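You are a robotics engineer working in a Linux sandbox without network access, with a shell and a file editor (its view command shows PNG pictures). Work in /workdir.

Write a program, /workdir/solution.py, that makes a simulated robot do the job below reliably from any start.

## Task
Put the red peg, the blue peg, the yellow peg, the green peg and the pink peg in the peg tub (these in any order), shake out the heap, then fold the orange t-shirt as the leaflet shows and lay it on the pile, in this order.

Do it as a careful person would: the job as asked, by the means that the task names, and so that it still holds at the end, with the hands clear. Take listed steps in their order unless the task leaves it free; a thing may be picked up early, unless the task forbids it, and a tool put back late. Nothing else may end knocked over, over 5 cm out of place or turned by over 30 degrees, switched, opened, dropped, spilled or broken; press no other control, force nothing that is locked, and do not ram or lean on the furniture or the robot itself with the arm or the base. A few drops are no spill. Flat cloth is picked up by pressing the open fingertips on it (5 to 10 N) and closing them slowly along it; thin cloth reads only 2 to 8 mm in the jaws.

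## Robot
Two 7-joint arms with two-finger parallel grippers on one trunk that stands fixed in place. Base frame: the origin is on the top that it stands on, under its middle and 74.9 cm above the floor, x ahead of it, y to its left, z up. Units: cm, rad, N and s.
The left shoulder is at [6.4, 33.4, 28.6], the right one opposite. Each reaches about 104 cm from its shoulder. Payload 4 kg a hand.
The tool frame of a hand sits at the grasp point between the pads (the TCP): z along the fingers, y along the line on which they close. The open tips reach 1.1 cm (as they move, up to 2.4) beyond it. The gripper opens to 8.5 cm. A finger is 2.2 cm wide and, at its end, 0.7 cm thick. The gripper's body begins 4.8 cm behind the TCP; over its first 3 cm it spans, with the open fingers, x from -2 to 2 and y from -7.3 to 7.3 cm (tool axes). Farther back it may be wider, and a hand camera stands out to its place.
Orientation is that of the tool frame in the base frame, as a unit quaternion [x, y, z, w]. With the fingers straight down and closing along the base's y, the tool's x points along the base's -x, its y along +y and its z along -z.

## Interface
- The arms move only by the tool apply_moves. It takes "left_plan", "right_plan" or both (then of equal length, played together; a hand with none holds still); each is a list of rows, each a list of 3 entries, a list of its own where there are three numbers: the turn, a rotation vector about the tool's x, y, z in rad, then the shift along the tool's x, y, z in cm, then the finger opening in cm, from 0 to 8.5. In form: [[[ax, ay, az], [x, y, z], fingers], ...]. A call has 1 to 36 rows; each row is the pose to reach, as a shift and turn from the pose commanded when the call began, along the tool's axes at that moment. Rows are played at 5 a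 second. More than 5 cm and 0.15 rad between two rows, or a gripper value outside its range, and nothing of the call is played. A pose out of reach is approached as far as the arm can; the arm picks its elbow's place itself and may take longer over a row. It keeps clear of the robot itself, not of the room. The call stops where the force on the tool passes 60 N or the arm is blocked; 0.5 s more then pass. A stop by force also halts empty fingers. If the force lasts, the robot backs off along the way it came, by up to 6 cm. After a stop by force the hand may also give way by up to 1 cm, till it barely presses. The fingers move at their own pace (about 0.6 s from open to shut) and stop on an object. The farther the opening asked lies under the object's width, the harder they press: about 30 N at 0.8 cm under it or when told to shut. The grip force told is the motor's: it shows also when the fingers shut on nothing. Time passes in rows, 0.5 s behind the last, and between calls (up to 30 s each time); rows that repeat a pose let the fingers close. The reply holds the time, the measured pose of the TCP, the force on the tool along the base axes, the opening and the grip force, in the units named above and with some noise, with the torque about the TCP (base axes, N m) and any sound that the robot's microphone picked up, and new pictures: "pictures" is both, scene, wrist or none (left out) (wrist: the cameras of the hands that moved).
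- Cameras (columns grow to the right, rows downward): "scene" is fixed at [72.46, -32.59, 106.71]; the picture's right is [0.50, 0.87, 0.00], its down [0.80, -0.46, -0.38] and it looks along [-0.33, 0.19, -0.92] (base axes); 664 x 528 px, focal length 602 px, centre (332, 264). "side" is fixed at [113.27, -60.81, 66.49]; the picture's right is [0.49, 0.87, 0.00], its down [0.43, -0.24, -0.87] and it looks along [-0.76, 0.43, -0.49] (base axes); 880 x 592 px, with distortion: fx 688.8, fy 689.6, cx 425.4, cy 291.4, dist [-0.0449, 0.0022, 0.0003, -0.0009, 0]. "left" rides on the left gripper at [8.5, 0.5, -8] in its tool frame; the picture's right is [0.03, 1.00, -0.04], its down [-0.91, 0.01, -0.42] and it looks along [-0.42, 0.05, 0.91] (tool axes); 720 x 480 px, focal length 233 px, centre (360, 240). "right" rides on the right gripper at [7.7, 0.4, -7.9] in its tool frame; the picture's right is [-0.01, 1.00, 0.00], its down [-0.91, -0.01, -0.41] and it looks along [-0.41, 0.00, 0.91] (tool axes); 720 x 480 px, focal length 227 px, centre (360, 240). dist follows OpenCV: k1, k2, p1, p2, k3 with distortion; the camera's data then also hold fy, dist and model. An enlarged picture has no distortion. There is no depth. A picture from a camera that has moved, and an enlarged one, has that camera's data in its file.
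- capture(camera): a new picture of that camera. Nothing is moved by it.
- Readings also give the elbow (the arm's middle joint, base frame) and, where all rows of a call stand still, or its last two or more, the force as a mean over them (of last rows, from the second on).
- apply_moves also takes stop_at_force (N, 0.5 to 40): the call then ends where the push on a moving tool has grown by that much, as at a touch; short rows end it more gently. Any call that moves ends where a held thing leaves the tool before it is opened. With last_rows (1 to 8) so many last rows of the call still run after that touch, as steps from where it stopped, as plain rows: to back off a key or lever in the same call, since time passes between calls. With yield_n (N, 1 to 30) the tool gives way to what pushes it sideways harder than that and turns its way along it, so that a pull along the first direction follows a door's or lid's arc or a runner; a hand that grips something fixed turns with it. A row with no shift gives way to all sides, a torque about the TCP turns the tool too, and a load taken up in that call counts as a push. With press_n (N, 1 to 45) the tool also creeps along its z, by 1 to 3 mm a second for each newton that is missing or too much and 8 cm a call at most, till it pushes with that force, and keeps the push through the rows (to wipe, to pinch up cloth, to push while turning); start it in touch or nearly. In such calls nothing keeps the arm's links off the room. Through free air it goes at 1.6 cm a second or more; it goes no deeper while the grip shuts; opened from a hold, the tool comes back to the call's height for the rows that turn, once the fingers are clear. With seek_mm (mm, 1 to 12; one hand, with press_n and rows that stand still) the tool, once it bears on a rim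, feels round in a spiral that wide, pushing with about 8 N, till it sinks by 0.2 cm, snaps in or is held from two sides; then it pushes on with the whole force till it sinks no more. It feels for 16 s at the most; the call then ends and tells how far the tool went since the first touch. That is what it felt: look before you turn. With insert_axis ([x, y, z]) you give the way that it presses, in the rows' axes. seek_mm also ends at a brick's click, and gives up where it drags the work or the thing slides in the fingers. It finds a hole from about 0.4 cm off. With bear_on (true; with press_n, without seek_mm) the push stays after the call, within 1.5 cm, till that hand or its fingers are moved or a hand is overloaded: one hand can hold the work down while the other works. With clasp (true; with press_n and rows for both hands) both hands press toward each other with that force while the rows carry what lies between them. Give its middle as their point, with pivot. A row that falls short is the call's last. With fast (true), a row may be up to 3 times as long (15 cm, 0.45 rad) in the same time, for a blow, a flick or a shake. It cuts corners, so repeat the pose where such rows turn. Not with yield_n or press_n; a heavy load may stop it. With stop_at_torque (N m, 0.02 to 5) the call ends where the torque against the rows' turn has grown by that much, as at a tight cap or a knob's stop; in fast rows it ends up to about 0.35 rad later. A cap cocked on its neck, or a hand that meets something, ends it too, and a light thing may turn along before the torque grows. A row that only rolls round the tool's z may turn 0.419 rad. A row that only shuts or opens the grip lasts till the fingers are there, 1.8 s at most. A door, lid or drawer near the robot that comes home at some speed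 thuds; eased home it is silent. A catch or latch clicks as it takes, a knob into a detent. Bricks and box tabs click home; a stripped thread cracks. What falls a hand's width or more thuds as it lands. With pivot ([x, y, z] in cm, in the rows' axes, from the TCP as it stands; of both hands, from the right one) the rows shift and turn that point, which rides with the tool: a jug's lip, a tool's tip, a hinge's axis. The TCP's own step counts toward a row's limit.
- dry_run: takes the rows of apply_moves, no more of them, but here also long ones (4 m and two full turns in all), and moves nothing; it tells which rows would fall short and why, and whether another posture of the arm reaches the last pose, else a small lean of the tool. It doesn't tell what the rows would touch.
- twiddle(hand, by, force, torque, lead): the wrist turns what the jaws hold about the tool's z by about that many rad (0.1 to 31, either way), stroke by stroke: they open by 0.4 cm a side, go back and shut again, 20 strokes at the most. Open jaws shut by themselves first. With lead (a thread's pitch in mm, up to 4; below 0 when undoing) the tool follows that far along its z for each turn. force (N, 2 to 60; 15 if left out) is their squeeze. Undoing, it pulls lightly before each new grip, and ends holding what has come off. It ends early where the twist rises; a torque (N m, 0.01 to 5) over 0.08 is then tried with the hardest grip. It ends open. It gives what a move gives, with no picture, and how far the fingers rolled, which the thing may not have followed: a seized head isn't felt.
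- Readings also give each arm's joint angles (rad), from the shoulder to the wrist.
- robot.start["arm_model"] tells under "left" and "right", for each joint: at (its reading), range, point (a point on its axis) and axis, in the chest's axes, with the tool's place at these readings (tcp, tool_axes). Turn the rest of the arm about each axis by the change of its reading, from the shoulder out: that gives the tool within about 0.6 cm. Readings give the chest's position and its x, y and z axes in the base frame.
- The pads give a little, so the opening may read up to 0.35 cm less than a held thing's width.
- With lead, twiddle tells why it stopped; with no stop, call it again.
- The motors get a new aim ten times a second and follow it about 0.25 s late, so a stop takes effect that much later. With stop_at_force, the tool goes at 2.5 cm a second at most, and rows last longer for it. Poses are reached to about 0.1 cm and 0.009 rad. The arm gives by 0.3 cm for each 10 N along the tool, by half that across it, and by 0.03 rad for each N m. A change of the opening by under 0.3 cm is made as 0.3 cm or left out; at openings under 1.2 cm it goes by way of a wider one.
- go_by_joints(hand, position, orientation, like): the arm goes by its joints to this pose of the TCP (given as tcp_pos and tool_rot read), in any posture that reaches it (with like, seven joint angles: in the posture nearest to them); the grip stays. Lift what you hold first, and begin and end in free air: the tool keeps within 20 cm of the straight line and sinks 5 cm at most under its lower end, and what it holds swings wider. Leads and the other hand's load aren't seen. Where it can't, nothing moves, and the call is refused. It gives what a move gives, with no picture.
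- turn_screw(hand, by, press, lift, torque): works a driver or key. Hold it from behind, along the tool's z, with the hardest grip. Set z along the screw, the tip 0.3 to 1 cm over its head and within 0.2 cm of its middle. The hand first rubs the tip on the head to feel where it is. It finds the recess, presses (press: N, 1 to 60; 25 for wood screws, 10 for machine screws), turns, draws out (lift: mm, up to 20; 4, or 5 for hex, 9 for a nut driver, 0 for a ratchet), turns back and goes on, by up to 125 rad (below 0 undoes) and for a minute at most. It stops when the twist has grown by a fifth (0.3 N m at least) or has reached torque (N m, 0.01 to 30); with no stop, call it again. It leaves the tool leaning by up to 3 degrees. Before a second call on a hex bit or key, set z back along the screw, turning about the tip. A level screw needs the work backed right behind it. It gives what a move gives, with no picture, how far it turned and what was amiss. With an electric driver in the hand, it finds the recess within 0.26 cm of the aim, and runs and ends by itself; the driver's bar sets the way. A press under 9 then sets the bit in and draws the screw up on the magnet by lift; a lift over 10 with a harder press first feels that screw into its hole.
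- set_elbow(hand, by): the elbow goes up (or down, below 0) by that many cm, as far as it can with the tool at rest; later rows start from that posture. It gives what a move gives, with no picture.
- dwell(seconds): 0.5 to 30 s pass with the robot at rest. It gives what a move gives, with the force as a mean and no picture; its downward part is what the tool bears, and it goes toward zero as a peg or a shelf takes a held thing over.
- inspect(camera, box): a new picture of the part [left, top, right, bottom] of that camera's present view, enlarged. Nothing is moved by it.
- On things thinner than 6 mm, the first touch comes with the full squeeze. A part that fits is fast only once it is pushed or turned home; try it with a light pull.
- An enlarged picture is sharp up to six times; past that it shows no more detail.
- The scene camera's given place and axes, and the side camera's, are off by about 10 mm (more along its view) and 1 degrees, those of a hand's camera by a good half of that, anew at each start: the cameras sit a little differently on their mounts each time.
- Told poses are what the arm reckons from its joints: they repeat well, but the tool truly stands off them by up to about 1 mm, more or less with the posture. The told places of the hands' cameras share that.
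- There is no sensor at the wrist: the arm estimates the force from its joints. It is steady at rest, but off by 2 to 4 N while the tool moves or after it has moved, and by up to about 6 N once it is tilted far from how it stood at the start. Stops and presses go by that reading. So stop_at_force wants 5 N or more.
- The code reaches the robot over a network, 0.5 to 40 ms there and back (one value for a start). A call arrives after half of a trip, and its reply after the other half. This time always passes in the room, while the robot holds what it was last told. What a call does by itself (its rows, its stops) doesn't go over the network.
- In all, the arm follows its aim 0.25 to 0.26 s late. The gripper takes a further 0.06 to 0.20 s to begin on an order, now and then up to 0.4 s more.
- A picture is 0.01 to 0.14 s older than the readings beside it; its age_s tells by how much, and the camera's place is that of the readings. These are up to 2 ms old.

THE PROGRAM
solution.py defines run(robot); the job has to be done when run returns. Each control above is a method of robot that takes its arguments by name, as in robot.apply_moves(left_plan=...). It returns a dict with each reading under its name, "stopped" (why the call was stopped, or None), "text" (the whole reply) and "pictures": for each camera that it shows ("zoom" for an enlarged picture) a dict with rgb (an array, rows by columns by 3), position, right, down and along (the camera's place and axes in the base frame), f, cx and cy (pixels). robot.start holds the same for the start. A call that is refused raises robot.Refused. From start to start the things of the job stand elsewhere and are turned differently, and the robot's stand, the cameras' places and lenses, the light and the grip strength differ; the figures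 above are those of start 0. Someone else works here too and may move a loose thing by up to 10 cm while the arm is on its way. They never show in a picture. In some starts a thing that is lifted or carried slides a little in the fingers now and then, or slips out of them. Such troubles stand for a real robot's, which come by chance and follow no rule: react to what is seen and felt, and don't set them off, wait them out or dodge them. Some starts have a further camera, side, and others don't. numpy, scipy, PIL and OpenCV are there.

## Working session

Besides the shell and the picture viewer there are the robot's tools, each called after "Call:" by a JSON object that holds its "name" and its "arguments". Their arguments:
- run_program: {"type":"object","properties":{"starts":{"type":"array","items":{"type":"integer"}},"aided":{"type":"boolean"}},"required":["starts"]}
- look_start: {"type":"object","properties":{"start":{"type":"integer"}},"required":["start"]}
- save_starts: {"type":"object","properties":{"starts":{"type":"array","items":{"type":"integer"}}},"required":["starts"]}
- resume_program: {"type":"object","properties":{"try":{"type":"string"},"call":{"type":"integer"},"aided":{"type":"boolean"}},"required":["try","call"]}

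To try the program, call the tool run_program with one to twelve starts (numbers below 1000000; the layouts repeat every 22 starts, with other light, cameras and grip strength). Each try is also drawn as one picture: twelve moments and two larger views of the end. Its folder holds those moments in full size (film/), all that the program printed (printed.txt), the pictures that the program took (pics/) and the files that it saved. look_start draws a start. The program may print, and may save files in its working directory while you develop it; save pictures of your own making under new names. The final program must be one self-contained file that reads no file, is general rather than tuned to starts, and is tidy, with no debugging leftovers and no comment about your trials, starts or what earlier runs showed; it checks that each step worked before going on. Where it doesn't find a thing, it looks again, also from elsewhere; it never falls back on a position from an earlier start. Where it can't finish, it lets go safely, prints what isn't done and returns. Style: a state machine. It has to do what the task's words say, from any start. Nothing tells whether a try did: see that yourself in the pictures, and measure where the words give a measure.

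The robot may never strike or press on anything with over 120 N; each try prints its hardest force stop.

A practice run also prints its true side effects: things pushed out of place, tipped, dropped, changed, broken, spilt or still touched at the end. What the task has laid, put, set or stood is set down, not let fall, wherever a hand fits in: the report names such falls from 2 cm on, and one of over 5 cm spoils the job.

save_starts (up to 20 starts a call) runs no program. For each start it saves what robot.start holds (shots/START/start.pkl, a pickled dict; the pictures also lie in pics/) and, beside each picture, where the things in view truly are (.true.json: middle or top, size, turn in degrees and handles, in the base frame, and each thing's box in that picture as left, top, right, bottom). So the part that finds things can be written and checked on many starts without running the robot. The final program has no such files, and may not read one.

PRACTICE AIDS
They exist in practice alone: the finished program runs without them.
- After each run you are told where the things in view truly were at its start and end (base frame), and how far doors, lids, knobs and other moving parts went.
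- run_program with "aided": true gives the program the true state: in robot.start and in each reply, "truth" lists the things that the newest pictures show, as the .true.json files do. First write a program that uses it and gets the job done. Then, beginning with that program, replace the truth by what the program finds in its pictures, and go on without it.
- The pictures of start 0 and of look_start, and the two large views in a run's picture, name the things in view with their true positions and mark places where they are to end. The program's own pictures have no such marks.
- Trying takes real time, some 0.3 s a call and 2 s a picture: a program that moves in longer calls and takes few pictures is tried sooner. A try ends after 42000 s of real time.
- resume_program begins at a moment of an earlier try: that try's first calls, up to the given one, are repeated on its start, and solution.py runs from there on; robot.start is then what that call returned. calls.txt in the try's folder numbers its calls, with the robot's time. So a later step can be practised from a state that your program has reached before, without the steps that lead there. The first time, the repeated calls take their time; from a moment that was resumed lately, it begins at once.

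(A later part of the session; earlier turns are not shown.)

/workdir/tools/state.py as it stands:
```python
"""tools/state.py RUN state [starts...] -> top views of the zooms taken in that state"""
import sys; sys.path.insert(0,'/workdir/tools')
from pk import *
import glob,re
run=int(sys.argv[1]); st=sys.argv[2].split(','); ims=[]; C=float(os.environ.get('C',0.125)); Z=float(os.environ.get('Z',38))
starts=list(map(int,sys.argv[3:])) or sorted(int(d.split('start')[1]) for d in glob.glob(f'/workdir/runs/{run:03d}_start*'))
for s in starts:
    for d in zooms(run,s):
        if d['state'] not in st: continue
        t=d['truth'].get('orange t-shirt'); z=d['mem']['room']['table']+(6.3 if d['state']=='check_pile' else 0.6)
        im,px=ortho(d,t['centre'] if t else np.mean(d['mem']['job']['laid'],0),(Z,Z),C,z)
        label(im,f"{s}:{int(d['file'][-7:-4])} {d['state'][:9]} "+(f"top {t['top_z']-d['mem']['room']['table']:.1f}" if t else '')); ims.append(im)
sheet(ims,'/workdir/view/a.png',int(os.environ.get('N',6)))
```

```bash
cd /workdir && cat dev/src/50_job.py dev/src/60_spread.py
```

```text
# ---------------------------------------------------------------- the job

# How far ahead in its frame, and how high, the hands are while hanging cloth is laid down.
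LAY_BY_HEM = ((42.5, 46), (42.5, 38), (39.5, 32), (6.5, 2.2), (1.5, 1.0))
LAY_BY_SHOULDERS = ((0, 44), (0, 36), (3, 30), (32, 2.2), (37, 1.0))
LAY_ON_PILE = ((14.2, 25), (14.2, 21), (9.7, 17.7), (-5.1, 4.2), (-8.1, 1.2), (-13.1, 1.2))
LAY_BY_DIAGONAL = ((27, 34), (27, 24), (4, 2.5), (0, 1.5))
LAY_BY_ONE_END = ((40, 52), (40, 44), (3, 5), (0, 2))
TUB_SLOTS = ((-3.4, 0.0), (3.4, 0.0), (0.0, 0.0), (-1.7, 1.0), (1.7, 1.0))


class Job:
    """The state machine. Each state is a method that does one step, checks it and returns the next state."""

    def __init__(self, robot):
        self.room = Room()
        self.arms = Arms(robot, self.room)
        self.eyes = Eyes(self.arms)
        self.cloth = Cloth(self.arms, self.room)
        self.pile = Tray(self.arms, "pile", "pile", PILE_BOARD, PILE, PILE_TOP)
        self.board = Tray(self.arms, "board", "tub", PEG_BOARD, TUB, TUB_TOP)
        self.undone = ["put the pegs in the tub", "shake out the heap", "fold the t-shirt", "lay it neatly on the pile"]
        self.fallback = self.survey
        self.visits = {}
        self.views = []
        self.stowed = set()
        self.pegs = self.peg = self.peg_in_hand = None
        self.shirt = self.laid = self.frame = self.layout = self.cover = self.after_pile = None
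        self.widest = 0.0
        self.stands_tried = []

    def run(self):
        state = self.survey
        while state:
            try:
                state = state()
            except Trouble as trouble:
                print(f"{state.__name__}: {trouble}")
                remedies = ((self.recover, 16), (self.give_up, 1), (self.stop, 3))
                state = next((remedy for remedy, most in remedies if self.again(remedy.__name__, most)), None)
        if self.undone:
            print("Not done: " + "; ".join(self.undone))

    def again(self, what, most):
        """Count an attempt at something; false once there have been more than `most`."""
        self.visits[what] = self.visits.get(what, 0) + 1
        return self.visits[what] <= most

    def done(self, *steps):
        self.undone = [step for step in self.undone if step not in steps]

    # ---- getting out of trouble

    def recover(self):
        self.clear_hands()
        return self.fallback

    def give_up(self):
        self.fallback, self.after_pile = self.stop, self.return_board
        self.clear_hands()
        return self.return_pile

    def stop(self):
        self.fallback = self.stop
        self.clear_hands()

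    def clear_hands(self):
        """Set down whatever is held, open the fingers and take both hands to their rests."""
        arms, room = self.arms, self.room
        full = [hand for hand in HANDS if arms.grip[hand] < 2 and arms.opening(hand) > arms.grip[hand] + 0.08
                and arms.tip(hand)[2] > room.highest(arms.tip(hand), 1.0) + 2.5]
        if full and self.again("set down", 2):
            tips = np.array([arms.tip(hand) for hand in full])
            shifts = room.grid.xy[::2, ::2].reshape(-1, 2) - tips[:, :2].mean(0)
            cost = norm(shifts) + sum(5 * strain(hand, tip + xyz(shifts, 0.0))
                                      + 9 * over(10.0, room.grid.at(np.minimum(room.clear, room.inland), tip[:2] + shifts))
                                      for hand, tip in zip(full, tips))
            places = tips[:, :2] + shifts[np.argmin(cost)]
            arms.go({hand: [Way(xyz(place, z), arms.grip[hand]) for z in (max(tips[:, 2].max(), room.table + 8), room.table + 7)]
                     for hand, place in zip(full, places)})
            arms.nudge({hand: (room.surface(place) + 0.6 - arms.tip(hand)[2]) * UP for hand, place in zip(full, places)},
                       pace=(0.5, 0.1), stop_at_force=7)
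        self.visits["set down"] = 0
        arms.nudge({hand: 0.3 * UP for hand in HANDS}, grip=2.8)
        if self.again("go to rest", 3):
            if any(norm(arms.tip(hand) - REST[hand]) > 2 for hand in HANDS) and self.visits["go to rest"] != 2:
                arms.part()
            arms.travel({}, 16.0)
        else:
            for hand in sorted(HANDS, key=lambda h: SIDE[h] * arms.tip(h)[1]):
                arms.unwind(hand, [*REST[hand], azimuth(hand, REST[hand]), 0, 0])
        self.visits["go to rest"] = 0

    # ---- looking

    def look(self, points, height, clearance=14.0):
        """A view of places on the table from about that far above them."""
        points = xyz(points, self.room.table)
        way = Way((points.min(0) + points.max(0)) / 2 + height * UP, 4.0, sees=points)
        hand = min(HANDS, key=lambda h: self.arms.cost({h: [way]}) + 0.005 * norm(self.arms.tip(h) - way.at))
        self.arms.travel({hand: way}, clearance)
        return self.eyes.take(hand)

    def see_tray(self, tray, find):
        """Look for a board where it should stand, then where it came from, till it shows in the middle of a view."""
        expected = aimed = tray.frame
        for height in (36.0, 44.0, 40.0, 52.0, 44.0):
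            view = self.look(aimed.corners(np.add(tray.size, 10)), height, 16.0)
            found = find(view, self.room, aimed)
            if not found:
                aimed = tray.came_from if aimed is expected and tray.came_from else expected
                continue
            tray.stands_at(Frame(found.origin, aimed.angle + wrap(found.angle - aimed.angle, math.pi)))
            if norm(found.origin - aimed.origin) < 6:
                return view
            aimed = tray.frame
        raise Trouble(f"the {tray.board} is not to be seen")

    def survey(self):
        arms = self.arms
        if not self.again("survey", 3):
            return self.stop
        arms.rise(41.0)
        shift = 7.0 * (self.visits["survey"] - 1)
        for k, (x, y, z, heading, tilt) in enumerate(((48, 25, 48, 0, 40), (40, 22, 46, 90, 22), (44, 24, 35, -50, 14))):
            poses = {hand: [x + shift, SIDE[hand] * (y + shift), z, SIDE[hand] * deg(heading),
                            *(deg(tilt) * along(SIDE[hand] * deg(heading)))] for hand in HANDS}
            if k == 0:
                for hand in sorted(HANDS, key=lambda h: SIDE[h] * arms.tip(h)[1]):
                    arms.unwind(hand, poses[hand])
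            else:
                arms.play({hand: [np.array([*pose, 4.0])] for hand, pose in poses.items()}, BRISK, hold=1)
            self.views += [self.eyes.take(hand) for hand in HANDS]
        self.eyes.balance(self.views)
        self.eyes.calibrate(self.views)
        return self.touch_table if self.room.survey(self.views) else self.survey

    def touch_table(self):
        """Feel for the table's height at a bare place."""
        arms, room = self.arms, self.room
        bare = room.grid.depth(room.bare & (room.clear > 0))
        places = xyz(room.grid.xy[bare > 5], 0.0)
        costs = {hand: strain(hand, places) + 0.03 * norm(places[:, :2] - room.heap) + 0.3 * over(11.0, bare[bare > 5])
                 for hand in HANDS}
        ways = {hand: Way(places[np.argmin(costs[hand])] + 2.5 * UP, 0.0, 0.0, deg(90), tilt=0.0) for hand in HANDS}
        hand = min(HANDS, key=lambda h: arms.cost({h: [ways[h]]}))
        arms.travel({hand: ways[hand]}, 16.0)
        if not arms.nudge({hand: -5.5 * UP}, pace=(0.25, 0.1), stop_at_force=6):
            raise Trouble("the table was not felt")
        room.table = arms.tip(hand)[2] + 0.13
        arms.nudge({hand: 4 * UP})
        return self.study_pile

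    def study_pile(self):
        room = self.room
        self.fallback = self.study_pile
        if not self.again("study pile", 3):
            return self.survey
        self.views.append(self.look(room.pile.corners((34, 30)), 24.0 + 8 * self.visits["study pile"], 16.0))
        self.eyes.calibrate(self.views)
        aimed, found = room.pile, find_pile(self.views[-1], room, room.pile)
        room.pile = found or aimed
        room.update()
        return self.choose_peg if found and norm(found.origin - aimed.origin) < 7 else self.study_pile

    # ---- pegs

    def choose_peg(self):
        """See which pegs are still outside the tub and pick the next one."""
        room = self.room
        self.fallback = self.choose_peg
        doubts = self.visits.get("look for pegs", 0)
        view = self.look(room.board.corners((36, 30)) + 8 * min(doubts, 1) * along(2.0 * doubts), 38.0 + 4 * doubts, 16.0)
        tub = find_tub(view, room)
        room.tub = tub or room.tub
        room.board = find_board(view, room, room.board) or room.board
        room.update()
        self.pegs = {colour: peg for colour, peg in find_pegs(view, room, Grid(room.board, (76, 66), 0.2)).items()
                     if colour not in self.stowed or abs(peg.length - PEG_LENGTH) < 1 and self.visits[colour] < 3}
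        self.stowed -= set(self.pegs)
        if not (tub and (self.pegs or len(self.stowed) == len(PEG_COLOURS))) and self.again("look for pegs", 4):
            return self.choose_peg
        if tub and self.pegs and self.again("peg", 16):
            self.peg = min(self.pegs.values(), key=lambda p: (self.visits.get(p.colour, 0), norm(p.frame.origin - tub.origin)))
            return self.take_peg
        if len(self.stowed) < len(PEG_COLOURS):
            return self.stop
        self.done("put the pegs in the tub")
        return self.make_room

    def take_peg(self):
        """Look at the peg from close above till the hand is well placed, and pick it up."""
        arms, peg = self.arms, self.peg
        self.again(peg.colour, 0)
        others = [other for other in self.pegs.values() if other is not peg]

        def way(height):
            shift, opening, level = peg_grip(peg, others, self.room)
            return Way(xyz(peg.frame.world((shift, 0)), level + height), opening, peg.frame.angle + math.pi / 2,
                       deg(10), deg(42 if self.visits[peg.colour] < 3 else 56), deg(16))

        stowing = self.in_tub(TUB_FLOOR + 0.5)
        hand = min(HANDS, key=lambda h: arms.cost({h: [way(9.0), way(0.5)]}) + arms.cost({h: [stowing]})
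                   + 4 * self.visits.get((peg.colour, h), 0))
        self.again((peg.colour, hand), 0)
        for _ in range(3):
            arms.travel({hand: way(9.0)}, 14.0, {hand: [way(0.5)]})
            aimed, peg = peg, find_pegs(self.eyes.take(hand), self.room, Grid(peg.frame, (30, 30), 0.1)).get(peg.colour)
            if not peg:
                return self.choose_peg
            off = np.abs(aimed.frame.local(peg.frame.origin))
            if off[1] < 0.8 and off[0] < 0.8 + abs(PEG_LENGTH - peg.length) / 2:
                peg = peg if peg.length > PEG_LENGTH - 0.8 else aimed
                break
        arms.go({hand: [way(3.0)]}, {hand: [way(0.5)]})
        touched = arms.go({hand: [way(0.5)]}, pace=GENTLE, stop_at_force=8)
        arms.nudge({hand: (0.3 if touched else -0.1) * UP}, grip=0.6)
        if not 0.8 < arms.opening(hand) < 2.6:
            arms.nudge({hand: [0.3 * UP, 0.3 * UP, 8 * UP]}, grip=4.0)
            return self.choose_peg
        pose = arms.pose(hand)
        self.peg_in_hand = (peg.frame.origin - pose[:2]) @ along(pose[3]), pose[4:6] @ along(pose[3])
        arms.go({hand: [replace(way(8.0), grip=0.6)]})
        return self.stow_peg

    def in_tub(self, height, offset=0.0, pitch=0.0):
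        """The way of a hand that holds a peg over the next free slot of the tub."""
        room, slot = self.room, TUB_SLOTS[min(len(self.stowed), 4)][0]
        return Way(xyz(room.tub.world((slot, 0)) - offset, room.table + height), 0.6, room.tub.angle,
                   pitch=pitch, tilt=0.0, cant=deg(16))

    def stow_peg(self):
        """Lower the peg, as level as it lay, into the next free slot of the tub."""
        arms, room = self.arms, self.room
        hand = min(HANDS, key=arms.grip.get)
        layer, (ahead, pitch) = TUB_SLOTS[min(len(self.stowed), 4)][1], self.peg_in_hand
        kept = float(np.clip(pitch, -deg(28), deg(28)))
        way = partial(self.in_tub, pitch=kept)
        for _ in range(3):
            arms.travel({hand: way(12.0)}, 9.0, {hand: [way(TUB_FLOOR + 1)]})
            tub = find_tub(self.eyes.take(hand), room)
            if not tub or norm(tub.origin - room.tub.origin) < 1.5:
                break
            room.tub = tub
            room.update()
        if arms.opening(hand) < 0.8:
            raise Trouble("the peg left the fingers")
        offset = ahead * along(arms.pose(hand)[3])
        lowest = way(TUB_FLOOR + 0.5 + max(layer, PEG_LENGTH / 2 * math.sin(abs(pitch - kept))), offset)
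        arms.go({hand: [way(TUB_TOP + 1.5, offset)]}, {hand: [lowest]})
        arms.go({hand: [lowest]}, pace=(0.4, 0.1), stop_at_force=7)
        arms.nudge({hand: 0.1 * UP}, grip=2.7)
        arms.go({hand: [replace(way(8.0, offset), grip=2.7)]})
        self.stowed.add(self.peg.colour)
        return self.choose_peg

    # ---- shaking out and spreading

    def make_room(self):
        """Slide the peg board aside if the shirt can't well be folded where it stands."""
        room, board = self.room, self.board
        self.fallback = self.make_room
        if board.home:
            self.see_board()
        self.layout = Layout(room, self.pile)
        if self.layout.cost > CRAMPED and self.again("make room", 2):
            least, best = self.layout.cost - 5, None
            with room.as_if(**board.things(None)):
                wanted = [bench.world(RIM[::4]) for _, bench in Layout(room, self.pile).benches.values()]
            stands, sliding = board.stands([room.heap + 9 * along(a) for a in range(6)])
            sliding += 5 * np.abs(stands.angle - room.board.angle) + 0.2 * over(8.0, stands.gap(PEG_BOARD, wanted)) ** 2
            for _, stand in stands.few(sliding, 3):
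                with room.as_if(**board.things(stand)):
                    cost = Layout(room, self.pile).cost + board.plan(stand)[0]
                if cost < least:
                    least, best = cost, stand
            if best:
                board.slide(best)
                return self.make_room
        self.laid = Frame(room.heap, 0.0).corners((34, 34))
        self.fallback = self.shake_out
        return self.shake_out

    def see_board(self):
        self.room.tub = find_tub(self.see_tray(self.board, find_board), self.room) or self.room.tub
        self.room.update()

    def see_shirt(self, height=0.5):
        """Look at where the shirt was left, and from elsewhere if it is not all in view."""
        room, points = self.room, self.laid
        for attempt in range(4):
            view = self.look(points, 46.0)
            shirt = Shirt(view, room, Grid(Frame(points.mean(0), 0.0), (110, 110), 0.5), height)
            if not shirt.found:
                points = Frame(self.layout.middle + 20 * along(2.1 * attempt), 0.0).corners((50, 50))
                continue
            frame, size = shirt.grid.rectangle(shirt.mask)
            rim = shirt.grid.depth(shirt.mask)
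            self.laid = points = cv2.convexHull((shirt.outline + 3 * unit(shirt.outline - shirt.centre)).astype(np.float32))[::2, 0]
            around = shirt.tones[(rim < -0.9) & (rim > -2), 2]
            if 4 * np.isnan(around).mean() + np.mean(around < -1.3) < 0.03 or attempt > 1:
                for picture in (self.eyes.enlarge(view, xyz(frame.corners(size + 4), room.table)), view):
                    self.shirt = Shirt(picture, room, Grid(Frame(frame.origin, 0.0), (72, 72), 0.125), height)
                    if self.shirt.found and self.shirt.area > 0.92 * shirt.area:
                        return self.shirt
        raise Trouble("the t-shirt is not to be seen")

    def trail(self, spot, shakes):
        """Lift the shirt by one spot, shake it and draw it out on the table; returns where the spot ends."""
        arms, cloth, table = self.arms, self.cloth, self.room.table
        spot, outline = cloth.level_spot(spot), np.array([(-2, 4), (48, 8), (48, -8), (-2, -4)])
        places = Places.roomy(self.room, outline)
        cost = places.crowding(self.room, outline)
        cost += np.minimum(pair_strain(places.at((0, 0)), places.at((46, 0))), pair_strain(places.at((46, 0)), places.at((0, 0))))
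        cost += 0.05 * norm(places.at((23, 0))[:, :2] - self.layout.middle)
        (_, lane), hand = min(((places.best(cost + arms.cost({h: [cloth.over_spot(spot, 0.0)]}) + strain(h, places.at((0, 0)))
                                            + strain(h, places.at((40, 0), 52))), h) for h in HANDS), key=lambda c: c[0][0])
        top = xyz(lane.world((28, 0)), table + 57)
        lift = [Way(xyz(spot.at, table + 16)), Way((xyz(self.shirt.centre, table + 30) + top) / 2), Way(top)]
        lay = [Way(xyz(lane.world((ahead, 0)), table + height)) for ahead, height in LAY_BY_ONE_END]
        lay[-1].at[2] += self.room.surface(lane.origin) - table
        cloth.pinch({hand: spot}, {hand: lift}, 16.0)
        arms.go({hand: lift}, {hand: lay}, pace=BRISK)
        if shakes:
            cloth.shake([hand], -0.4 * along(azimuth(hand, top)), 10.0, shakes)
        arms.go({hand: lay})
        cloth.check_held([hand])
        self.laid = lane.world([(-4, 8), (52, 12), (52, -12), (-4, -8)])
        cloth.let_go([hand], 5.5)
        return lane.origin

    def shake_out(self):
        """Hanging from any spot, the shirt's lowest point is an end of it; from that end, the opposite one."""
        if not self.again("shake out", 7):
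            return self.give_up
        shirt, self.widest = self.see_shirt(), 0.0
        rim = [shirt.spot(shirt.outermost(along(a)), 2.0) for a in np.radians(np.arange(0, 360, 30))]
        held = self.trail(min(rim, key=lambda spot: min(strain(h, xyz(spot.at, 0.0)) for h in HANDS)
                              + 0.5 * over(10.0, self.room.grid.at(self.room.clear, spot.at))
                              - 0.1 * norm(spot.at - shirt.centre)), 3)
        shirt = self.see_shirt()
        held = self.trail(shirt.spot(shirt.farthest(held)), 1)
        shirt = self.see_shirt()
        tail = shirt.farthest(held)
        self.relay([self.cloth.level_spot(shirt.spot(end)) for end in (tail, shirt.farthest(tail))], DIAGONAL + 1,
                   LAY_BY_DIAGONAL, np.array([(-2, 25), (26, 10), (26, -10), (-2, -25)]),
                   lambda places: 0.5 * places.one_hand((20, 0)))
        return self.judge

    def judge(self):
        """See how the shirt lies, and what brings it nearer to lying flat and face down where it can be folded."""
        self.fallback = self.judge
        shirt = self.see_shirt()
        frame, follows = shirt.match()
        self.frame, here = frame, Places(frame.origin, frame.angle)
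        hem, top = follows[RIM[:, 0] < 0.1].sum(), follows[RIM[:, 0] > 24].sum()
        hem_off = norm(frame.local(shirt.corners(frame, deg(135))) - [HEM, HEM * MIRROR]).max()
        collar_off = norm(shirt.collar(frame) - [NECK, NECK * MIRROR]).max()
        body, yoke = shirt.covers(frame, (2, 31), (-13, 14)), shirt.covers(frame, (31, 38), (-13, 14))
        slack = 0.25 * over(self.visits.get("lay", 0), 4)
        sleeves_lie = shirt.sleeves(frame) > 2.0 - slack
        hem_lies, top_lies = hem_off < 2.7 + slack and hem > 15, collar_off < 2.4 + slack and yoke > 0.96
        self.measures = dict(hem=hem, top=top, hem_off=hem_off, collar_off=collar_off, body=body, yoke=yoke, area=shirt.area, sun=shirt.grid.area(shirt.sun), fold=self.layout.folding(here)[0], move=self.layout.moving_on(here)[0])  # DEV
        if hem_lies and top_lies and sleeves_lie and body > 0.97 and shirt.area > 1235 and not shirt.face_up:
            if self.layout.folding(here, BODY)[0] < self.layout.moving_on(here)[0] + 8 or not self.again("move the shirt", 2):
                return self.fold_sides
        if not self.again("lay", 14):
            return self.give_up
        if shirt.area > self.widest + 60:
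            self.widest, self.visits["lay_by_hem"], self.visits["lay_by_shoulders"] = shirt.area, 0, 0
        for possible, state in ((hem_lies, self.lay_by_hem), (top > 25 - 10 * hem_lies and yoke > 0.85, self.lay_by_shoulders),
                                (hem > 8 and follows.sum() > 24, self.lay_by_hem)):
            if possible and self.again(state.__name__, 1 if hem_lies and top_lies and not sleeves_lie else 2):
                self.visits["lay_by_hem" if state == self.lay_by_shoulders else "lay_by_shoulders"] = 0
                return state
        return self.shake_out

    def corner_spot(self, corner, edge, body):
        """A pinch at a corner, from which an edge runs one way and the body another."""
        return self.cloth.level_spot(Spot(corner + 1.6 * edge + 1.1 * body, body, 3.6), corner + 9 * (edge + body))

    def lay_by_hem(self):
        shirt, frame = self.shirt, self.frame
        spots = [self.corner_spot(corner, -side * frame.left, frame.ahead)
                 if norm(frame.local(corner) - HEM * (1, side)) < 3 else self.cloth.level_spot(shirt.spot(corner))
                 for side, corner in zip((1, -1), shirt.corners(frame, deg(135)))]
        self.relay(spots, 31.0, LAY_BY_HEM, OUTLINE, self.layout.spreading, shirt.face_up)
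        return self.judge

    def lay_by_shoulders(self):
        shirt, frame = self.shirt, self.frame
        spots = [self.corner_spot(shirt.nearest(frame.world(SHOULDER_TIP * (1, side))), -side * frame.left, -frame.ahead)
                 for side in (1, -1)]
        self.relay(spots, 31.0, LAY_BY_SHOULDERS, OUTLINE, self.layout.spreading, shirt.face_up)
        return self.judge

    def relay(self, spots, widest, path, outline, wish, flip=None):
        """Lift the shirt by two spots, draw them taut, shake it and lay it down again.

        It is laid where its outline has room and `wish` costs least, turned over or not if `flip` tells.
        """
        arms, cloth, table, centre = self.arms, self.cloth, self.room.table, self.shirt.centre
        places = Places.roomy(self.room, outline)
        cost = places.crowding(self.room, outline) + wish(places)
        (first, highest), (last, _) = path[0], path[-1]
        half, choices = widest / 2 - 2, []
        low = list(itertools.product(np.linspace(last, 0.75 * last + 0.25 * first, 5), (half + 1, -half - 1)))
        cost += 0.4 * np.max([over(3.5, self.room.grid.at(self.room.clear, places.at(point))) for point in low], 0) ** 2
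        for pair in (spots, spots[::-1]):
            grasp = dict(zip(HANDS, pair))
            picking = arms.cost({hand: [cloth.over_spot(spot, 0.0)] for hand, spot in grasp.items()})
            picking += pair_strain(xyz(pair[0].at, 0.0), xyz(pair[1].at, 0.0))
            lying = np.sign((first - last) * across(centre - pair[1].at) @ (pair[0].at - pair[1].at))
            for side in (1, -1) if flip is None else (-lying if flip else lying,):
                laying = sum(places.two_hands((ahead, half), side, height) for ahead, height in (path[0], path[-1]))
                for least, frame in places.few(cost + laying, 4):
                    ends = {hand: [Way(xyz(frame.world((ahead, SIDE[hand] * side * half)), table + height))
                                   for ahead, height in (path[0], path[-1])] for hand in HANDS}
                    choices.append((least + picking + arms.cost(ends), frame, side, grasp))
        _, frame, side, grasp = min(choices, key=lambda choice: choice[0])
        left, right = grasp["left"].bite, grasp["right"].bite
        middle, angle, span = (left + right) / 2, float(angle_of(left - right)), float(norm(left - right))
        final = frame.angle + side * math.pi / 2
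        top = xyz(frame.world((0.6 * first + 0.4 * last, 0)), table + highest + 5)
        lift = cloth.abreast((xyz(middle, table), angle, span), (xyz(0.6 * middle + 0.4 * centre, table + 15), angle, span),
                             (xyz((centre + top[:2]) / 2, table + highest - 6), angle, span), (top, final, span))
        cloth.pinch(grasp, lift)
        self.laid = frame.world(outline)
        arms.go(lift, pace=(7.0, 0.2))
        cloth.check_held(HANDS)
        span = cloth.stretch(widest)
        cloth.shake(HANDS, -0.7 * np.sign(frame.ahead[0] + 1e-6) * frame.ahead, 4.5, 2)
        floor, forward = self.room.surface(frame.world(low[:2])).max(), np.sign(last - first) * frame.ahead
        floors = [max(floor, self.room.highest(frame.world(low), 2.5))] * (len(path) - 1) + [floor]
        lay = cloth.abreast(cloth.line(), *[(xyz(frame.world((ahead, 0)), max(table + height, floor + 0.8)), final, span)
                                            for (ahead, height), floor in zip(path, floors)])
        for path in lay.values():
            path.append(Way(path[-1].at + xyz(cloth.free_stroke(path[-1].at, forward, 5.0 * bool(flip)), 0.0)))
        cloth.lay(lay, 4.0)
```

```bash
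cd /workdir && cat dev/src/40_cloth.py dev/src/70_fold.py dev/src/90_tail.py | head -c 29500
```

```text
# ---------------------------------------------------------------- handling cloth

@dataclass
class Fold:
    """A spot of the cloth, where and how high it is to be let go, and how far the open fingers then stroke on."""
    spot: Spot
    target: np.ndarray
    height: float
    stroke: float


class Cloth:
    """Pinches, lifts, shakes and lays cloth."""

    def __init__(self, arms, room):
        self.arms, self.room = arms, room

    def holds(self, hand, least=0.0):
        return self.arms.grip[hand] == 0 and self.arms.opening(hand) > max(least, 0.08)

    def check_held(self, hands):
        if not all(map(self.holds, hands)):
            raise Trouble("the cloth left the fingers")

    def finger_levels(self, spot):
        """What each open finger would come down on at a spot; where it has no room, that counts as endlessly high."""
        room = self.room
        corners = np.array([[spot.at + side * reach * spot.inward + edge * across(spot.inward) for edge in (-1.3, 1.3)
                             for reach in (spot.opening / 2, spot.opening / 2 + 1)] for side in (1, -1)])
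        free = room.grid.at(room.top, corners) & (norm(corners[..., None, :] - POSTS).min(-1) > 6.0)
        for frame, size in ((room.tub, TUB), (room.leaflet, LEAFLET)):
            free &= (np.abs(frame.local(corners)) > np.add(size, 2) / 2).any(-1)
        return np.where(free, room.surface(corners), np.inf).max(1)

    def level_spot(self, spot, toward=None):
        """The spot, moved inward or toward a point as far as is needed for both fingers to stand on one level."""
        for shift in np.arange(0, 4.6, 0.5):
            moved = replace(spot, at=spot.at + shift * (spot.inward if toward is None else unit(toward - spot.at)))
            first, second = self.finger_levels(moved)
            if first == second < np.inf:
                any_way = (self.finger_levels(replace(moved, inward=across(spot.inward))) == first).all()
                return moved if any_way else replace(moved, slack=min(spot.slack, deg(15)))
        return spot

    def over_spot(self, spot, height):
        level = np.nan_to_num(self.finger_levels(spot), posinf=self.room.surface(spot.at)).max()
        return Way(xyz(spot.at, level + spot.thickness + height), spot.opening, float(angle_of(spot.inward)), spot.slack,
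                   scoop=spot.scoop * spot.inward)

    def pinch(self, spots, then, clearance=12.0):
        """Press the open fingertips on each spot and close them along the cloth."""
        arms = self.arms
        if any(np.isinf(self.finger_levels(spot)).any() for spot in spots.values()):
            raise Trouble("the fingers have no room there")
        presses = {hand: self.over_spot(spot, 0.15) for hand, spot in spots.items()}
        arms.travel({hand: self.over_spot(spot, 5.0) for hand, spot in spots.items()}, clearance,
                    {hand: [presses[hand]] + then[hand] for hand in spots})
        arms.go({hand: [way] for hand, way in presses.items()}, then, pace=(1.8, 0.1), hold=1)
        pressed = {hand: np.r_[spots[hand].at, max(way.at[2], arms.tip(hand)[2] - 0.3), arms.pose(hand)[3:]]
                   for hand, way in presses.items()}
        for attempt in range(3):
            shut = {}
            for hand, pose in pressed.items():
                jaws = across(along(pose[3]))
                slide = 0.3 * pose[6] * (jaws @ spots[hand].inward) * jaws
                shut[hand] = [pose + [*slide, -0.3 - 0.25 * over(pose[4:6] @ along(pose[3])), 0, 0, 0, -pose[6]]]
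            arms.play(shut)
            pressed = {hand: pose + [*(0.7 * spots[hand].inward), -0.25 * (arms.force(hand)[2] < 12), 0, 0, 0, 0.5]
                       for hand, pose in pressed.items() if not self.holds(hand, spots[hand].least * (attempt < 2))}
            if not pressed:
                return
            if attempt < 2:
                arms.play({hand: [pose + [0, 0, 2, 0, 0, 0, 0]] * 3 + [pose] * 2 for hand, pose in pressed.items()})
        raise Trouble("the fingers closed on nothing")

    def let_go(self, hands, opening=4.0, strokes=None):
        """Open the fingers, stroke on with them to turn the pinched edge over if `strokes` tells so, and lift them."""
        arms = self.arms
        arms.nudge({hand: 0.1 * UP for hand in hands}, grip=opening)
        ends = {hand: Way(arms.tip(hand) + xyz(strokes[hand] if strokes else (0, 0), 0.0), opening, arms.pose(hand)[3] + math.pi / 2,
                          tilt=deg(63), cant=deg(56), lean=arms.pose(hand)[4:6]) for hand in hands}
        if strokes:
            arms.go({hand: [end] for hand, end in ends.items()}, pace=(1.6, 0.1))
        arms.go({hand: [replace(end, at=end.at + 7 * UP, slack=deg(15))] for hand, end in ends.items()})

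    def swing(self, fold):
        """The ways of a pinched edge as it is folded over; the last one is the end of the stroke."""
        spot, target, room = fold.spot, fold.target, self.room
        start, level, landing = spot.bite, room.surface(spot.at), room.surface(target) + fold.height
        t = np.array([0.17, 0.35, 0.55, 0.78, 1.0])
        share = 0.3 * (1 - np.cos(math.pi * t)) + 0.4 * t
        arc = xyz(start + share[:, None] * (target - start),
                  level + share * (landing - level) + (0.36 * norm(target - start) + 0.5) * np.sin(math.pi * t))
        return [Way(point, 0.0, float(angle_of(spot.inward)), min(spot.slack + deg(15), deg(90)), deg(56), deg(48), rigid=2.0)
                for point in (*arc, xyz(target + self.free_stroke(target, spot.inward, fold.stroke), landing))]

    def free_stroke(self, start, direction, most):
        """As much of a stroke as keeps the fingers off the things on the table."""
        lengths = np.arange(0, most + 0.1, 0.5)
        free = self.room.grid.at(self.room.clear, start[:2] + (lengths[:, None] + 2.0) * direction) > 2.0
        return lengths[np.logical_and.accumulate(free)].max(initial=0.0) * direction

    def folders(self, folds):
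        """The cost of making these folds at once, and which hand is to make which."""
        choices = []
        for hands in itertools.permutations(HANDS, len(folds)):
            ways = {hand: [self.over_spot(fold.spot, 0.0), *self.swing(fold)[2::3]] for hand, fold in zip(hands, folds)}
            choices.append((self.arms.cost(ways), dict(zip(hands, folds))))
        return min(choices, key=lambda choice: choice[0])

    def fold(self, folds):
        ways = {hand: self.swing(fold) for hand, fold in folds.items()}
        self.pinch({hand: fold.spot for hand, fold in folds.items()}, ways)
        self.lay(ways, 3.5, (3.2, 0.13))

    def lay(self, ways, opening, pace=STEADY):
        """Carry the cloth through all ways but the last, let go of it and stroke on to the last."""
        self.arms.go({hand: path[:-1] for hand, path in ways.items()}, {hand: path[-1:] for hand, path in ways.items()}, pace=pace)
        self.check_held(ways)
        self.let_go(ways, opening, {hand: path[-1].at - path[-2].at for hand, path in ways.items()})

    def line(self):
        """The middle of the two hands, the direction from the right to the left one, and their distance."""
        left, right = (self.arms.tip(hand) for hand in HANDS)
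        return (left + right) / 2, float(angle_of(left - right)), float(norm(left - right))

    @staticmethod
    def abreast(start, *stops):
        """Both hands' ways through stops given like `line`, with the arms never crossing."""
        stops = [np.r_[middle, math.pi / 2 + wrap(angle - math.pi / 2), span] for middle, angle, span in (start, *stops)]
        ways = {hand: [] for hand in HANDS}
        for a, b in zip(stops, stops[1:]):
            count = max(1, math.ceil(norm(b[:3] - a[:3]) / 22), math.ceil(abs(b[3] - a[3]) / deg(25)))
            for stop, hand in itertools.product(np.linspace(a, b, count + 1)[1:], HANDS):
                ways[hand].append(Way(stop[:3] + SIDE[hand] * xyz(along(stop[3]) * stop[4] / 2, 0.0), turn=(b[3] - a[3]) / count))
        return ways

    def stretch(self, widest):
        """Draw the hands apart till the cloth is taut."""
        middle, angle, span = self.line()
        if widest > span + 1:
            self.arms.go(self.abreast(self.line(), (middle, angle, widest)), pace=(1.2, 0.1), stop_at_force=6)
        self.check_held(HANDS)
        return self.line()[2] - 1.2

    def shake(self, hands, direction, size, times):
        beat = size * np.array([[*direction, -1.0], [*direction, -1.0], [0, 0, 0], [0, 0, 0]])
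        self.arms.nudge({hand: np.tile(beat, (times, 1)) for hand in hands}, pace=(14.0, 0.44))
        self.check_held(hands)


STAND_OFF = 2.8


@dataclass
class Tray:
    """A board with a load, which is slid over the table between the flat sides of the shut fingers."""
    arms: Arms
    board: str                  # the names of its frame and of its load's in the room
    load: str
    size: tuple
    load_size: tuple
    top: float
    home: Frame = None
    came_from: Frame = None

    @property
    def frame(self):
        return getattr(self.arms.room, self.board)

    def things(self, frame):
        """The frames of the board and of its load with the board in that frame, or nowhere if it is None."""
        load = getattr(self.arms.room, self.load)
        load = frame and Frame(frame.world(self.frame.local(load.origin)), load.angle + frame.angle - self.frame.angle)
        return {self.load: load, self.board: frame}

    def stands_at(self, frame):
        for name, thing in self.things(frame).items():
            setattr(self.arms.room, name, thing)
        self.arms.room.update()

    def holds(self):
        """The pairs of points, in the board's frame, at which the left and the right hand could clasp it."""
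        for axis, side, offset in itertools.product((0, 1), (1, -1), (-1, 0, 1)):
            out, beside = np.eye(2)[axis], np.eye(2)[1 - axis]
            reach = offset * min(self.size[1 - axis] / 2 - 3.5, 9.5)
            yield reach * beside + np.outer([side, -side], out) * (self.size[axis] / 2 + 1.0)

    def on_the_way(self, shift, turn, share):
        """Where the board is, and its angle, after a share of a slide, which bows away from the robot."""
        bow = np.minimum(np.abs(shift), (7.0, 0.0)) / 2 * math.sin(math.pi * share)
        return self.frame.origin + share * shift + bow, self.frame.angle + share * turn

    def stands(self, avoid=()):
        """Places round the board's, and the cost of sliding it to each without meeting certain points."""
        x, y, turn = (a.ravel() for a in np.mgrid[-42:43:3, -42:43:3, -90:91:15])
        start = Places(self.frame.origin, self.frame.angle)
        halfway, stands = (Places(*self.on_the_way(np.c_[x, y], np.radians(turn), share)) for share in (0.5, 1))
        outline, room = Frame(np.zeros(2), 0.0).corners(np.add(self.size, 4)), self.arms.room
        cost = 0.4 * np.min([sum(pair_strain(p.at(left + out * (left - right)), p.at(right + out * (right - left)))
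                                 for p in (start, stands) for out in (0, 0.45)) for left, right in self.holds()], 0)
        with room.as_if(**self.things(None)):
            cost += 2 * sum(places.crowding(room, outline, (4.0, 4.0)) for places in (stands, halfway))
        cost += 0.3 * over(2.5, np.min([room.grid.at(room.inland, stands.at(corner)) for corner in outline], 0))
        cost += 3 * over(8.0, room.grid.at(room.inland, stands.at(self.frame.local(getattr(room, self.load).origin))))
        cost += 10 * over(18.0, stands.origin[:, 0])
        cost += 100 * (np.minimum(stands.gap(self.size, avoid), halfway.gap(self.size, avoid)) < 2.5)
        return stands, np.where(np.hypot(x, y) + np.abs(turn) > 0, cost + 1.0 + 0.03 * np.hypot(x, y) + 0.025 * np.abs(turn), 0)

    def ways(self, hold, frames, gap=0.0, height=0.15):
        out, turns = unit(hold[0] - hold[1]), np.diff([frame.angle for frame in (frames[0], *frames)])
        return {hand: [Way(xyz(frame.world(point + SIDE[hand] * gap * out), self.arms.room.table + height), 0.0,
                           frame.angle + angle_of(out) + math.pi / 2, deg(15), deg(6), deg(56), turn=turn, lean=np.zeros(2),
                           beside=(self.things(frame)[self.load], self.load_size, self.top), rigid=2.0 * (gap < STAND_OFF))
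                       for frame, turn in zip(frames, turns)] for hand, point in zip(HANDS, hold)}

    def above(self, hold, frame):
        return {hand: replace(path[0], tilt=deg(42)) for hand, path in self.ways(hold, [frame], STAND_OFF, 10.5).items()}

    def plan(self, goal):
        """The cost of sliding the board to a goal, the best hold for it and the frames on the way."""
        start, costs = self.frame, []
        shift, turn = goal.origin - start.origin, wrap(goal.angle - start.angle)
        frames = [Frame(*self.on_the_way(shift, turn, share))
                  for share in np.linspace(0, 1, 2 + int(max(abs(turn) / deg(16), norm(shift) / 12)))]
        likely = sorted(self.holds(), key=lambda hold: sum(pair_strain(*xyz(f.world(hold), 0.0)) for f in (start, goal)))
        with self.arms.room.as_if(**self.things(None)):
            for hold in likely[:4]:
                first, slide, last = self.above(hold, start), self.ways(hold, frames, 1.5), self.above(hold, frames[-1])
                costs.append(self.arms.plan({hand: [first[hand], *slide[hand], last[hand]] for hand in HANDS}, False)[1])
        return min(costs), likely[np.argmin(costs)], frames

    def slide(self, goal):
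        arms = self.arms
        _, hold, frames = self.plan(goal)
        self.home, self.came_from = self.home or self.frame, self.frame
        beside, onward = self.ways(hold, frames[:1], STAND_OFF), self.ways(hold, frames, 0.5)
        with arms.room.as_if(**self.things(None)):
            arms.travel(self.above(hold, self.frame), 16.0, {hand: beside[hand] + onward[hand] for hand in HANDS})
            arms.go(beside, onward, pace=GENTLE)
            poses = arms.plan(onward)[0]
            arms.play({hand: path[:1] for hand, path in poses.items()}, (1.2, 0.1))
            arms.play({hand: path[:1] for hand, path in poses.items()}, hold=4, clasp=True, press_n=14)
            clasped = self.feel(hold, self.frame.angle)
            for hand, path in poses.items():
                path[:, :2] = [frame.world(frames[0].local(arms.tip(hand)[:2])) for frame in frames]
            try:
                if clasped:
                    arms.play(poses, (1.4, 0.06), hold=2, clasp=True, press_n=18)
            finally:
                clasped = clasped and self.feel(hold, goal.angle)
            outward = xyz(unit(np.subtract(*self.frame.world(hold))), 0.05)
            arms.nudge({hand: 3.8 * SIDE[hand] * outward for hand in HANDS}, pace=GENTLE)
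            arms.go({hand: [way] for hand, way in self.above(hold, self.frame).items()})
        if not clasped:
            raise Trouble("the hands did not hold the board")

    def feel(self, hold, angle):
        """Note where the board stands between the hands, turned to about that angle; returns whether they are on it."""
        left, right = ((tcp + 2.0 * axes[:, 2])[:2] for tcp, axes in map(self.arms.tool, HANDS))
        angle += wrap(angle_of(left - right) - angle_of(hold[0] - hold[1]) - angle)
        self.stands_at(Frame(Frame((left + right) / 2, angle).world(-hold.mean(0)), angle))
        return abs(norm(left - right) - norm(hold[0] - hold[1])) < 1.8

    def slide_home(self):
        """Slide the board back to where it stood, or only turn it if it has more than one hold's turn to go."""
        turn = wrap(self.home.angle - self.frame.angle)
        self.slide(self.home if abs(turn) < deg(100) else replace(self.frame, angle=self.frame.angle + turn / 2))

    def is_home(self):
        return not self.home or self.frame.near(self.home, 2.5, deg(8))



    # ---- folding

    def fold_sides(self):
        """Fold each side over by its hem corner and by its sleeve's seam, so that the sleeve lies back on it."""
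        cloth, shirt, frame = self.cloth, self.shirt, self.frame
        self.done("shake out the heap")
        self.visits["lay"] = self.visits["tuck"] = 0
        if not self.again("fold", 4):
            return self.give_up
        foot = np.mean([shirt.edge(frame.world((5, 0)), side * frame.left) for side in (1, -1)], 0)
        axis = unit(frame.world(shirt.collar(frame).mean(0)) - foot)
        self.frame = frame = Frame(foot - 5 * axis, float(angle_of(axis)))
        for k, side in enumerate((1, -1)):
            shirt, inward = self.see_shirt() if k else shirt, -side * frame.left
            sleeve = min(17.0, side * frame.local(shirt.edge(frame.world((33, 0)), -inward))[1] - 1.3)
            seam = Spot(frame.world((33, side * sleeve)), inward, 3.0)
            hem = self.corner_spot(shirt.corners(frame, deg(135))[k], frame.ahead, inward)
            folds = []
            for spot, crease, stroke in ((cloth.level_spot(seam), 9.25, 1.0), (hem, 8.55, 3.2)):
                ahead, left = frame.local(spot.bite)
                folds.append(Fold(spot, frame.world((ahead, 2 * side * crease - left)), 1.5, stroke))
            together, singly = cloth.folders(folds), [cloth.folders([fold]) for fold in folds]
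            for _, work in [together] if together[0] < singly[0][0] + singly[1][0] + 10 else singly:
                cloth.fold(work)
        return self.fold_hem

    def fold_hem(self):
        """Check the strip that the sides have left, and fold its hem up to the collar."""
        self.fallback = self.fold_hem
        shirt = self.see_shirt()
        frame, size = shirt.rectangle(self.frame.angle)
        if size[0] < FOLDED[0] + 4:
            return self.check_packet
        self.measures = dict(length=size[0], width=size[1], out=shirt.sticks_out(frame, size), off=self.frame.local(frame.origin)[1], **{f"w{v}": norm(shirt.edge(frame.world((v - 21, 0)), frame.left) - shirt.edge(frame.world((v - 21, 0)), -frame.left)) for v in (3, 20, 35)})  # DEV
        if np.abs(self.frame.local(shirt.outline)[:, 1]).max() > FOLDED[1] / 2 + 1.6 and self.again("tuck", 3):
            return self.tuck
        if not (self.good_enough(abs(size[1] - FOLDED[1]) - 2.2, NECK[0] - 2.5 - size[0], shirt.sticks_out(frame, size) - 2.5)
                and self.again("fold the hem", 7)):
            return self.shake_out
        crease, folds = size[0] / 2 - FOLDED[0] - 0.8, []
        for side in (1, -1):
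            spot = self.cloth.level_spot(Spot(shirt.rear_corner(frame, side) + 0.9 * frame.ahead, frame.ahead, 3.8, deg(30), 0.1))
            ahead, left = frame.local(spot.bite)
            folds.append(Fold(spot, frame.world((2 * crease - ahead, left)), 2.2, 4.5))
        self.cloth.fold(self.cloth.folders(folds)[1])
        self.frame = frame
        self.laid = frame.world([(-4, 13), (25, 13), (25, -13), (-4, -13)])
        return self.check_packet

    def tuck(self):
        """Fold in what still stands out at a side of the strip."""
        frame, outline = self.frame, self.frame.local(self.shirt.outline)
        ahead, left = outline[np.argmax(np.abs(outline[:, 1]))]
        side = np.sign(left)
        spot = self.cloth.level_spot(Spot(frame.world((ahead, left - 0.8 * side)), -side * frame.left, 3.0))
        target = frame.world((ahead, side * np.clip(17.0 - abs(left), 1.0, 5.5)))
        self.cloth.fold(self.cloth.folders([Fold(spot, target, 2.2, 2.5)])[1])
        return self.fold_hem

    def good_enough(self, *excesses):
        """Whether no measure is over its limit; the last attempt at folding is judged less strictly."""
        return max(excesses) < (0.0 if self.visits["fold"] < 3 else 1.5)

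    def check_packet(self):
        """Check the folded shirt, wherever it lies."""
        self.fallback = self.check_packet
        shirt = self.see_shirt(0.8)
        if self.on_pile().mean() > 0.1:
            return self.check_pile
        self.cover, self.pile.top = None, PILE_TOP
        self.frame, size = shirt.rectangle(self.frame.angle)
        self.measures = dict(length=size[0], width=size[1], out=shirt.sticks_out(self.frame, size), fill=shirt.area / size.prod())  # DEV
        neat = self.good_enough(*np.abs(size - FOLDED) - 2.2, shirt.sticks_out(self.frame, size) - 1.6)
        if neat and not shirt.face_up:
            return self.fetch_pile if self.again("fetch the pile", 7) else self.give_up
        self.after_pile = self.shake_out
        return self.return_pile

    # ---- the pile

    def on_pile(self):
        """Which of the shirt's points lie over the pile."""
        return (np.abs(self.room.pile.local(self.shirt.points)) < np.divide(PILE, 2)).all(1)

    def see_pile(self):
        """Find the pile, by the t-shirt if that covers it."""
        def under_shirt(view, room, near):
            shirt = Shirt(view, room, Grid(near, (60, 60), 0.25), PILE_TOP + 1.2)
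            return shirt.found and Frame(Frame(shirt.centre, near.angle).world(-self.cover), near.angle)

        self.see_tray(self.pile, find_pile if self.cover is None else under_shirt)
        return self.room.pile

    def closed_end(self, side):
        """The spots at which the hands take the folded shirt."""
        return {hand: Spot(self.shirt.rear_corner(self.frame, SIDE[hand] * side) + self.frame.ahead, self.frame.ahead,
                           5.5, deg(15), 0.1, deg(12), 0.62) for hand in HANDS}

    def carry(self, spots, pile):
        """The ways of the hands that lift the folded shirt by its closed end and lay it on a pile, turned over."""
        left, right = (spots[hand].bite for hand in HANDS)
        middle, angle, span, ahead = (left + right) / 2, float(angle_of(left - right)), norm(left - right), self.frame.ahead
        side, table = -np.sign(across(ahead) @ (left - right)), self.room.table
        stops = [(xyz(middle + v * ahead, table + z), angle, span) for v, z in ((0, 0), (4.5, 8), (13, 19), (14, 30))]
        shorter = FOLDED[0] - np.ptp(self.shirt.outline @ ahead)
        stops += [(xyz(pile.world((v + shorter / 2, 0)), table + PILE_TOP + z), pile.angle + side * math.pi / 2, span - 0.2)
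                  for v, z in LAY_ON_PILE]
        ways = self.cloth.abreast(*stops)
        for left, right in zip(*ways.values()):
            for way in (left, right):
                way.jaws, way.slack, way.rigid = angle_of(left.at - right.at) + math.pi / 2, deg(15), 10.0
                way.cant, way.lean = deg(16 if way.at[2] < table + PILE_TOP + 2 else 48), np.zeros(2)
        return ways

    def carrying(self, pile):
        """The cost of laying the folded shirt on the pile in that frame, and the hands' side there."""
        choices = []
        with self.room.as_if(pile=pile):
            for side in (1, -1):
                spots = self.closed_end(-side)
                _, worst, total = self.arms.plan({hand: [self.cloth.over_spot(spots[hand], 0.0), *path]
                                                  for hand, path in self.carry(spots, pile).items()}, from_here=False)
                choices.append((worst + 0.3 * total, side))
        return min(choices)

    def fetch_pile(self):
        """Slide the pile to where both hands can lay the shirt on it, if they can't where it stands."""
        pile = self.see_pile()
        stands = sorted(((cost + self.carrying(stand)[0] + 8 * sum(stand.near(tried) for tried in self.stands_tried), stand)
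                         for cost, stand, _ in self.layout.pile_stands(7, walk(self.shirt.outline, 5.0)[0])),
                        key=lambda stand: stand[0])
        least, stand = np.inf, pile
        for cost, other in stands:
            if cost < least and not other.near(pile):
                cost += 1.5 * self.pile.plan(other)[0]
            if cost < least:
                least, stand = cost, other
        self.stands_tried.append(stand)
        if not stand.near(pile):
            self.pile.slide(stand)
            if not self.see_pile().near(stand, 2.5, deg(8)):
                return self.check_packet
        return self.lay_on_pile

    def lay_on_pile(self):
        """Lift the folded shirt by its closed end and lay it down the other way, so that it is turned over."""
        cloth, pile = self.cloth, self.room.pile
        self.frame = self.see_shirt(0.8).rectangle(self.frame.angle)[0]
        spots = self.closed_end(-self.carrying(pile)[1])
        ways = self.carry(spots, pile)
        cloth.pinch(spots, ways, 15.0)
        self.laid = pile.corners((32, 28))
        carry, lay = ({hand: path[part] for hand, path in ways.items()} for part in np.s_[:-5, -5:])
        self.arms.go(carry, lay, pace=(3.0, 0.12), hold=2)
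        cloth.check_held(HANDS)
        cloth.lay(lay, 4.5, GENTLE)
        self.stands_tried.clear()
        return self.check_pile

    def check_pile(self):
        """Check that the shirt lies neatly on the pile, with its edges on the pile's and its collar on top, in the middle."""
        pile, shirt = self.room.pile, self.see_shirt(PILE_TOP + 1.2)
        self.cover, self.pile.top = pile.local(shirt.centre), FULL_PILE_TOP - 1
        frame, size = shirt.rectangle(pile.angle)
        off_edges = np.abs(pile.local(frame.corners(size)) - pile.local(pile.corners(PILE))).max()
        off_middle = np.abs(np.abs(shirt.collar(frame)[:, 1]) - 5.0).max()
        self.measures = dict(collar=off_middle, length=size[0], width=size[1], dv=pile.local(frame.origin)[0], du=pile.local(frame.origin)[1], turn=math.degrees(frame.angle - pile.angle), edges=off_edges, out=shirt.sticks_out(frame, size), fill=shirt.area / size.prod())  # DEV
        square = max(*np.abs(size - PILE), off_edges) < 2.4 and shirt.sticks_out(frame, size) < 1.5
        if square and shirt.face_up and off_middle < 2.2:
            self.done("fold the t-shirt", "lay it neatly on the pile")
        elif self.visits["fold"] < 3 and self.again("take back", 4):
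            return self.take_back
        self.after_pile = self.return_board
        return self.return_pile

    def take_back(self):
        """Lift the shirt off the pile and put it down where it was folded, to begin anew."""
        arms, cloth, room = self.arms, self.cloth, self.room
        points = self.shirt.points[self.shirt.grid.depth(self.shirt.mask)[self.shirt.mask] > 3]
        spot = Spot(points[np.argmin(norm(points - room.pile.origin))], room.pile.ahead, 5.0, thickness=1.0)
        spot = cloth.level_spot(spot, self.shirt.centre)
        ways = [Way(xyz(xy, room.table + z)) for xy, z in ((spot.at, 42), (self.frame.origin, 42), (self.frame.origin, 6))]
        hand = min(HANDS, key=lambda h: arms.cost({h: [cloth.over_spot(spot, 0.0), *ways]}))
        cloth.pinch({hand: spot}, {hand: ways}, 18.0)
        self.laid = self.frame.corners((36, 36))
        arms.go({hand: ways})
        cloth.check_held([hand])
        cloth.let_go([hand], 5.5)
        return self.check_packet

    def return_pile(self):
        self.fallback = self.return_pile
        return self.put_back(self.pile, self.see_pile, self.after_pile)

    def return_board(self):
        self.fallback = self.return_board
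        return self.put_back(self.board, self.see_board, self.stop)

    def put_back(self, tray, see, then):
        """Slide a board back to where it stood, and see that it stands there."""
        step = f"put the {tray.board} back in its place"
        if tray.home and self.again(step, 5):
            see()
            if not tray.is_home():
                tray.slide_home()
                return self.fallback
        elif not tray.is_home():
            self.undone.append(step)
        self.visits[step], self.fallback = 0, then
        return then

def run(robot):
    Job(robot).run()
```

```bash
cd /workdir && cat dev/src/40_cloth.py dev/src/70_fold.py dev/src/90_tail.py | tail -c +29501; python3 tools/state.py 35 check_pile
```

```text
/workdir/view/a.png (912, 1824, 3)
```

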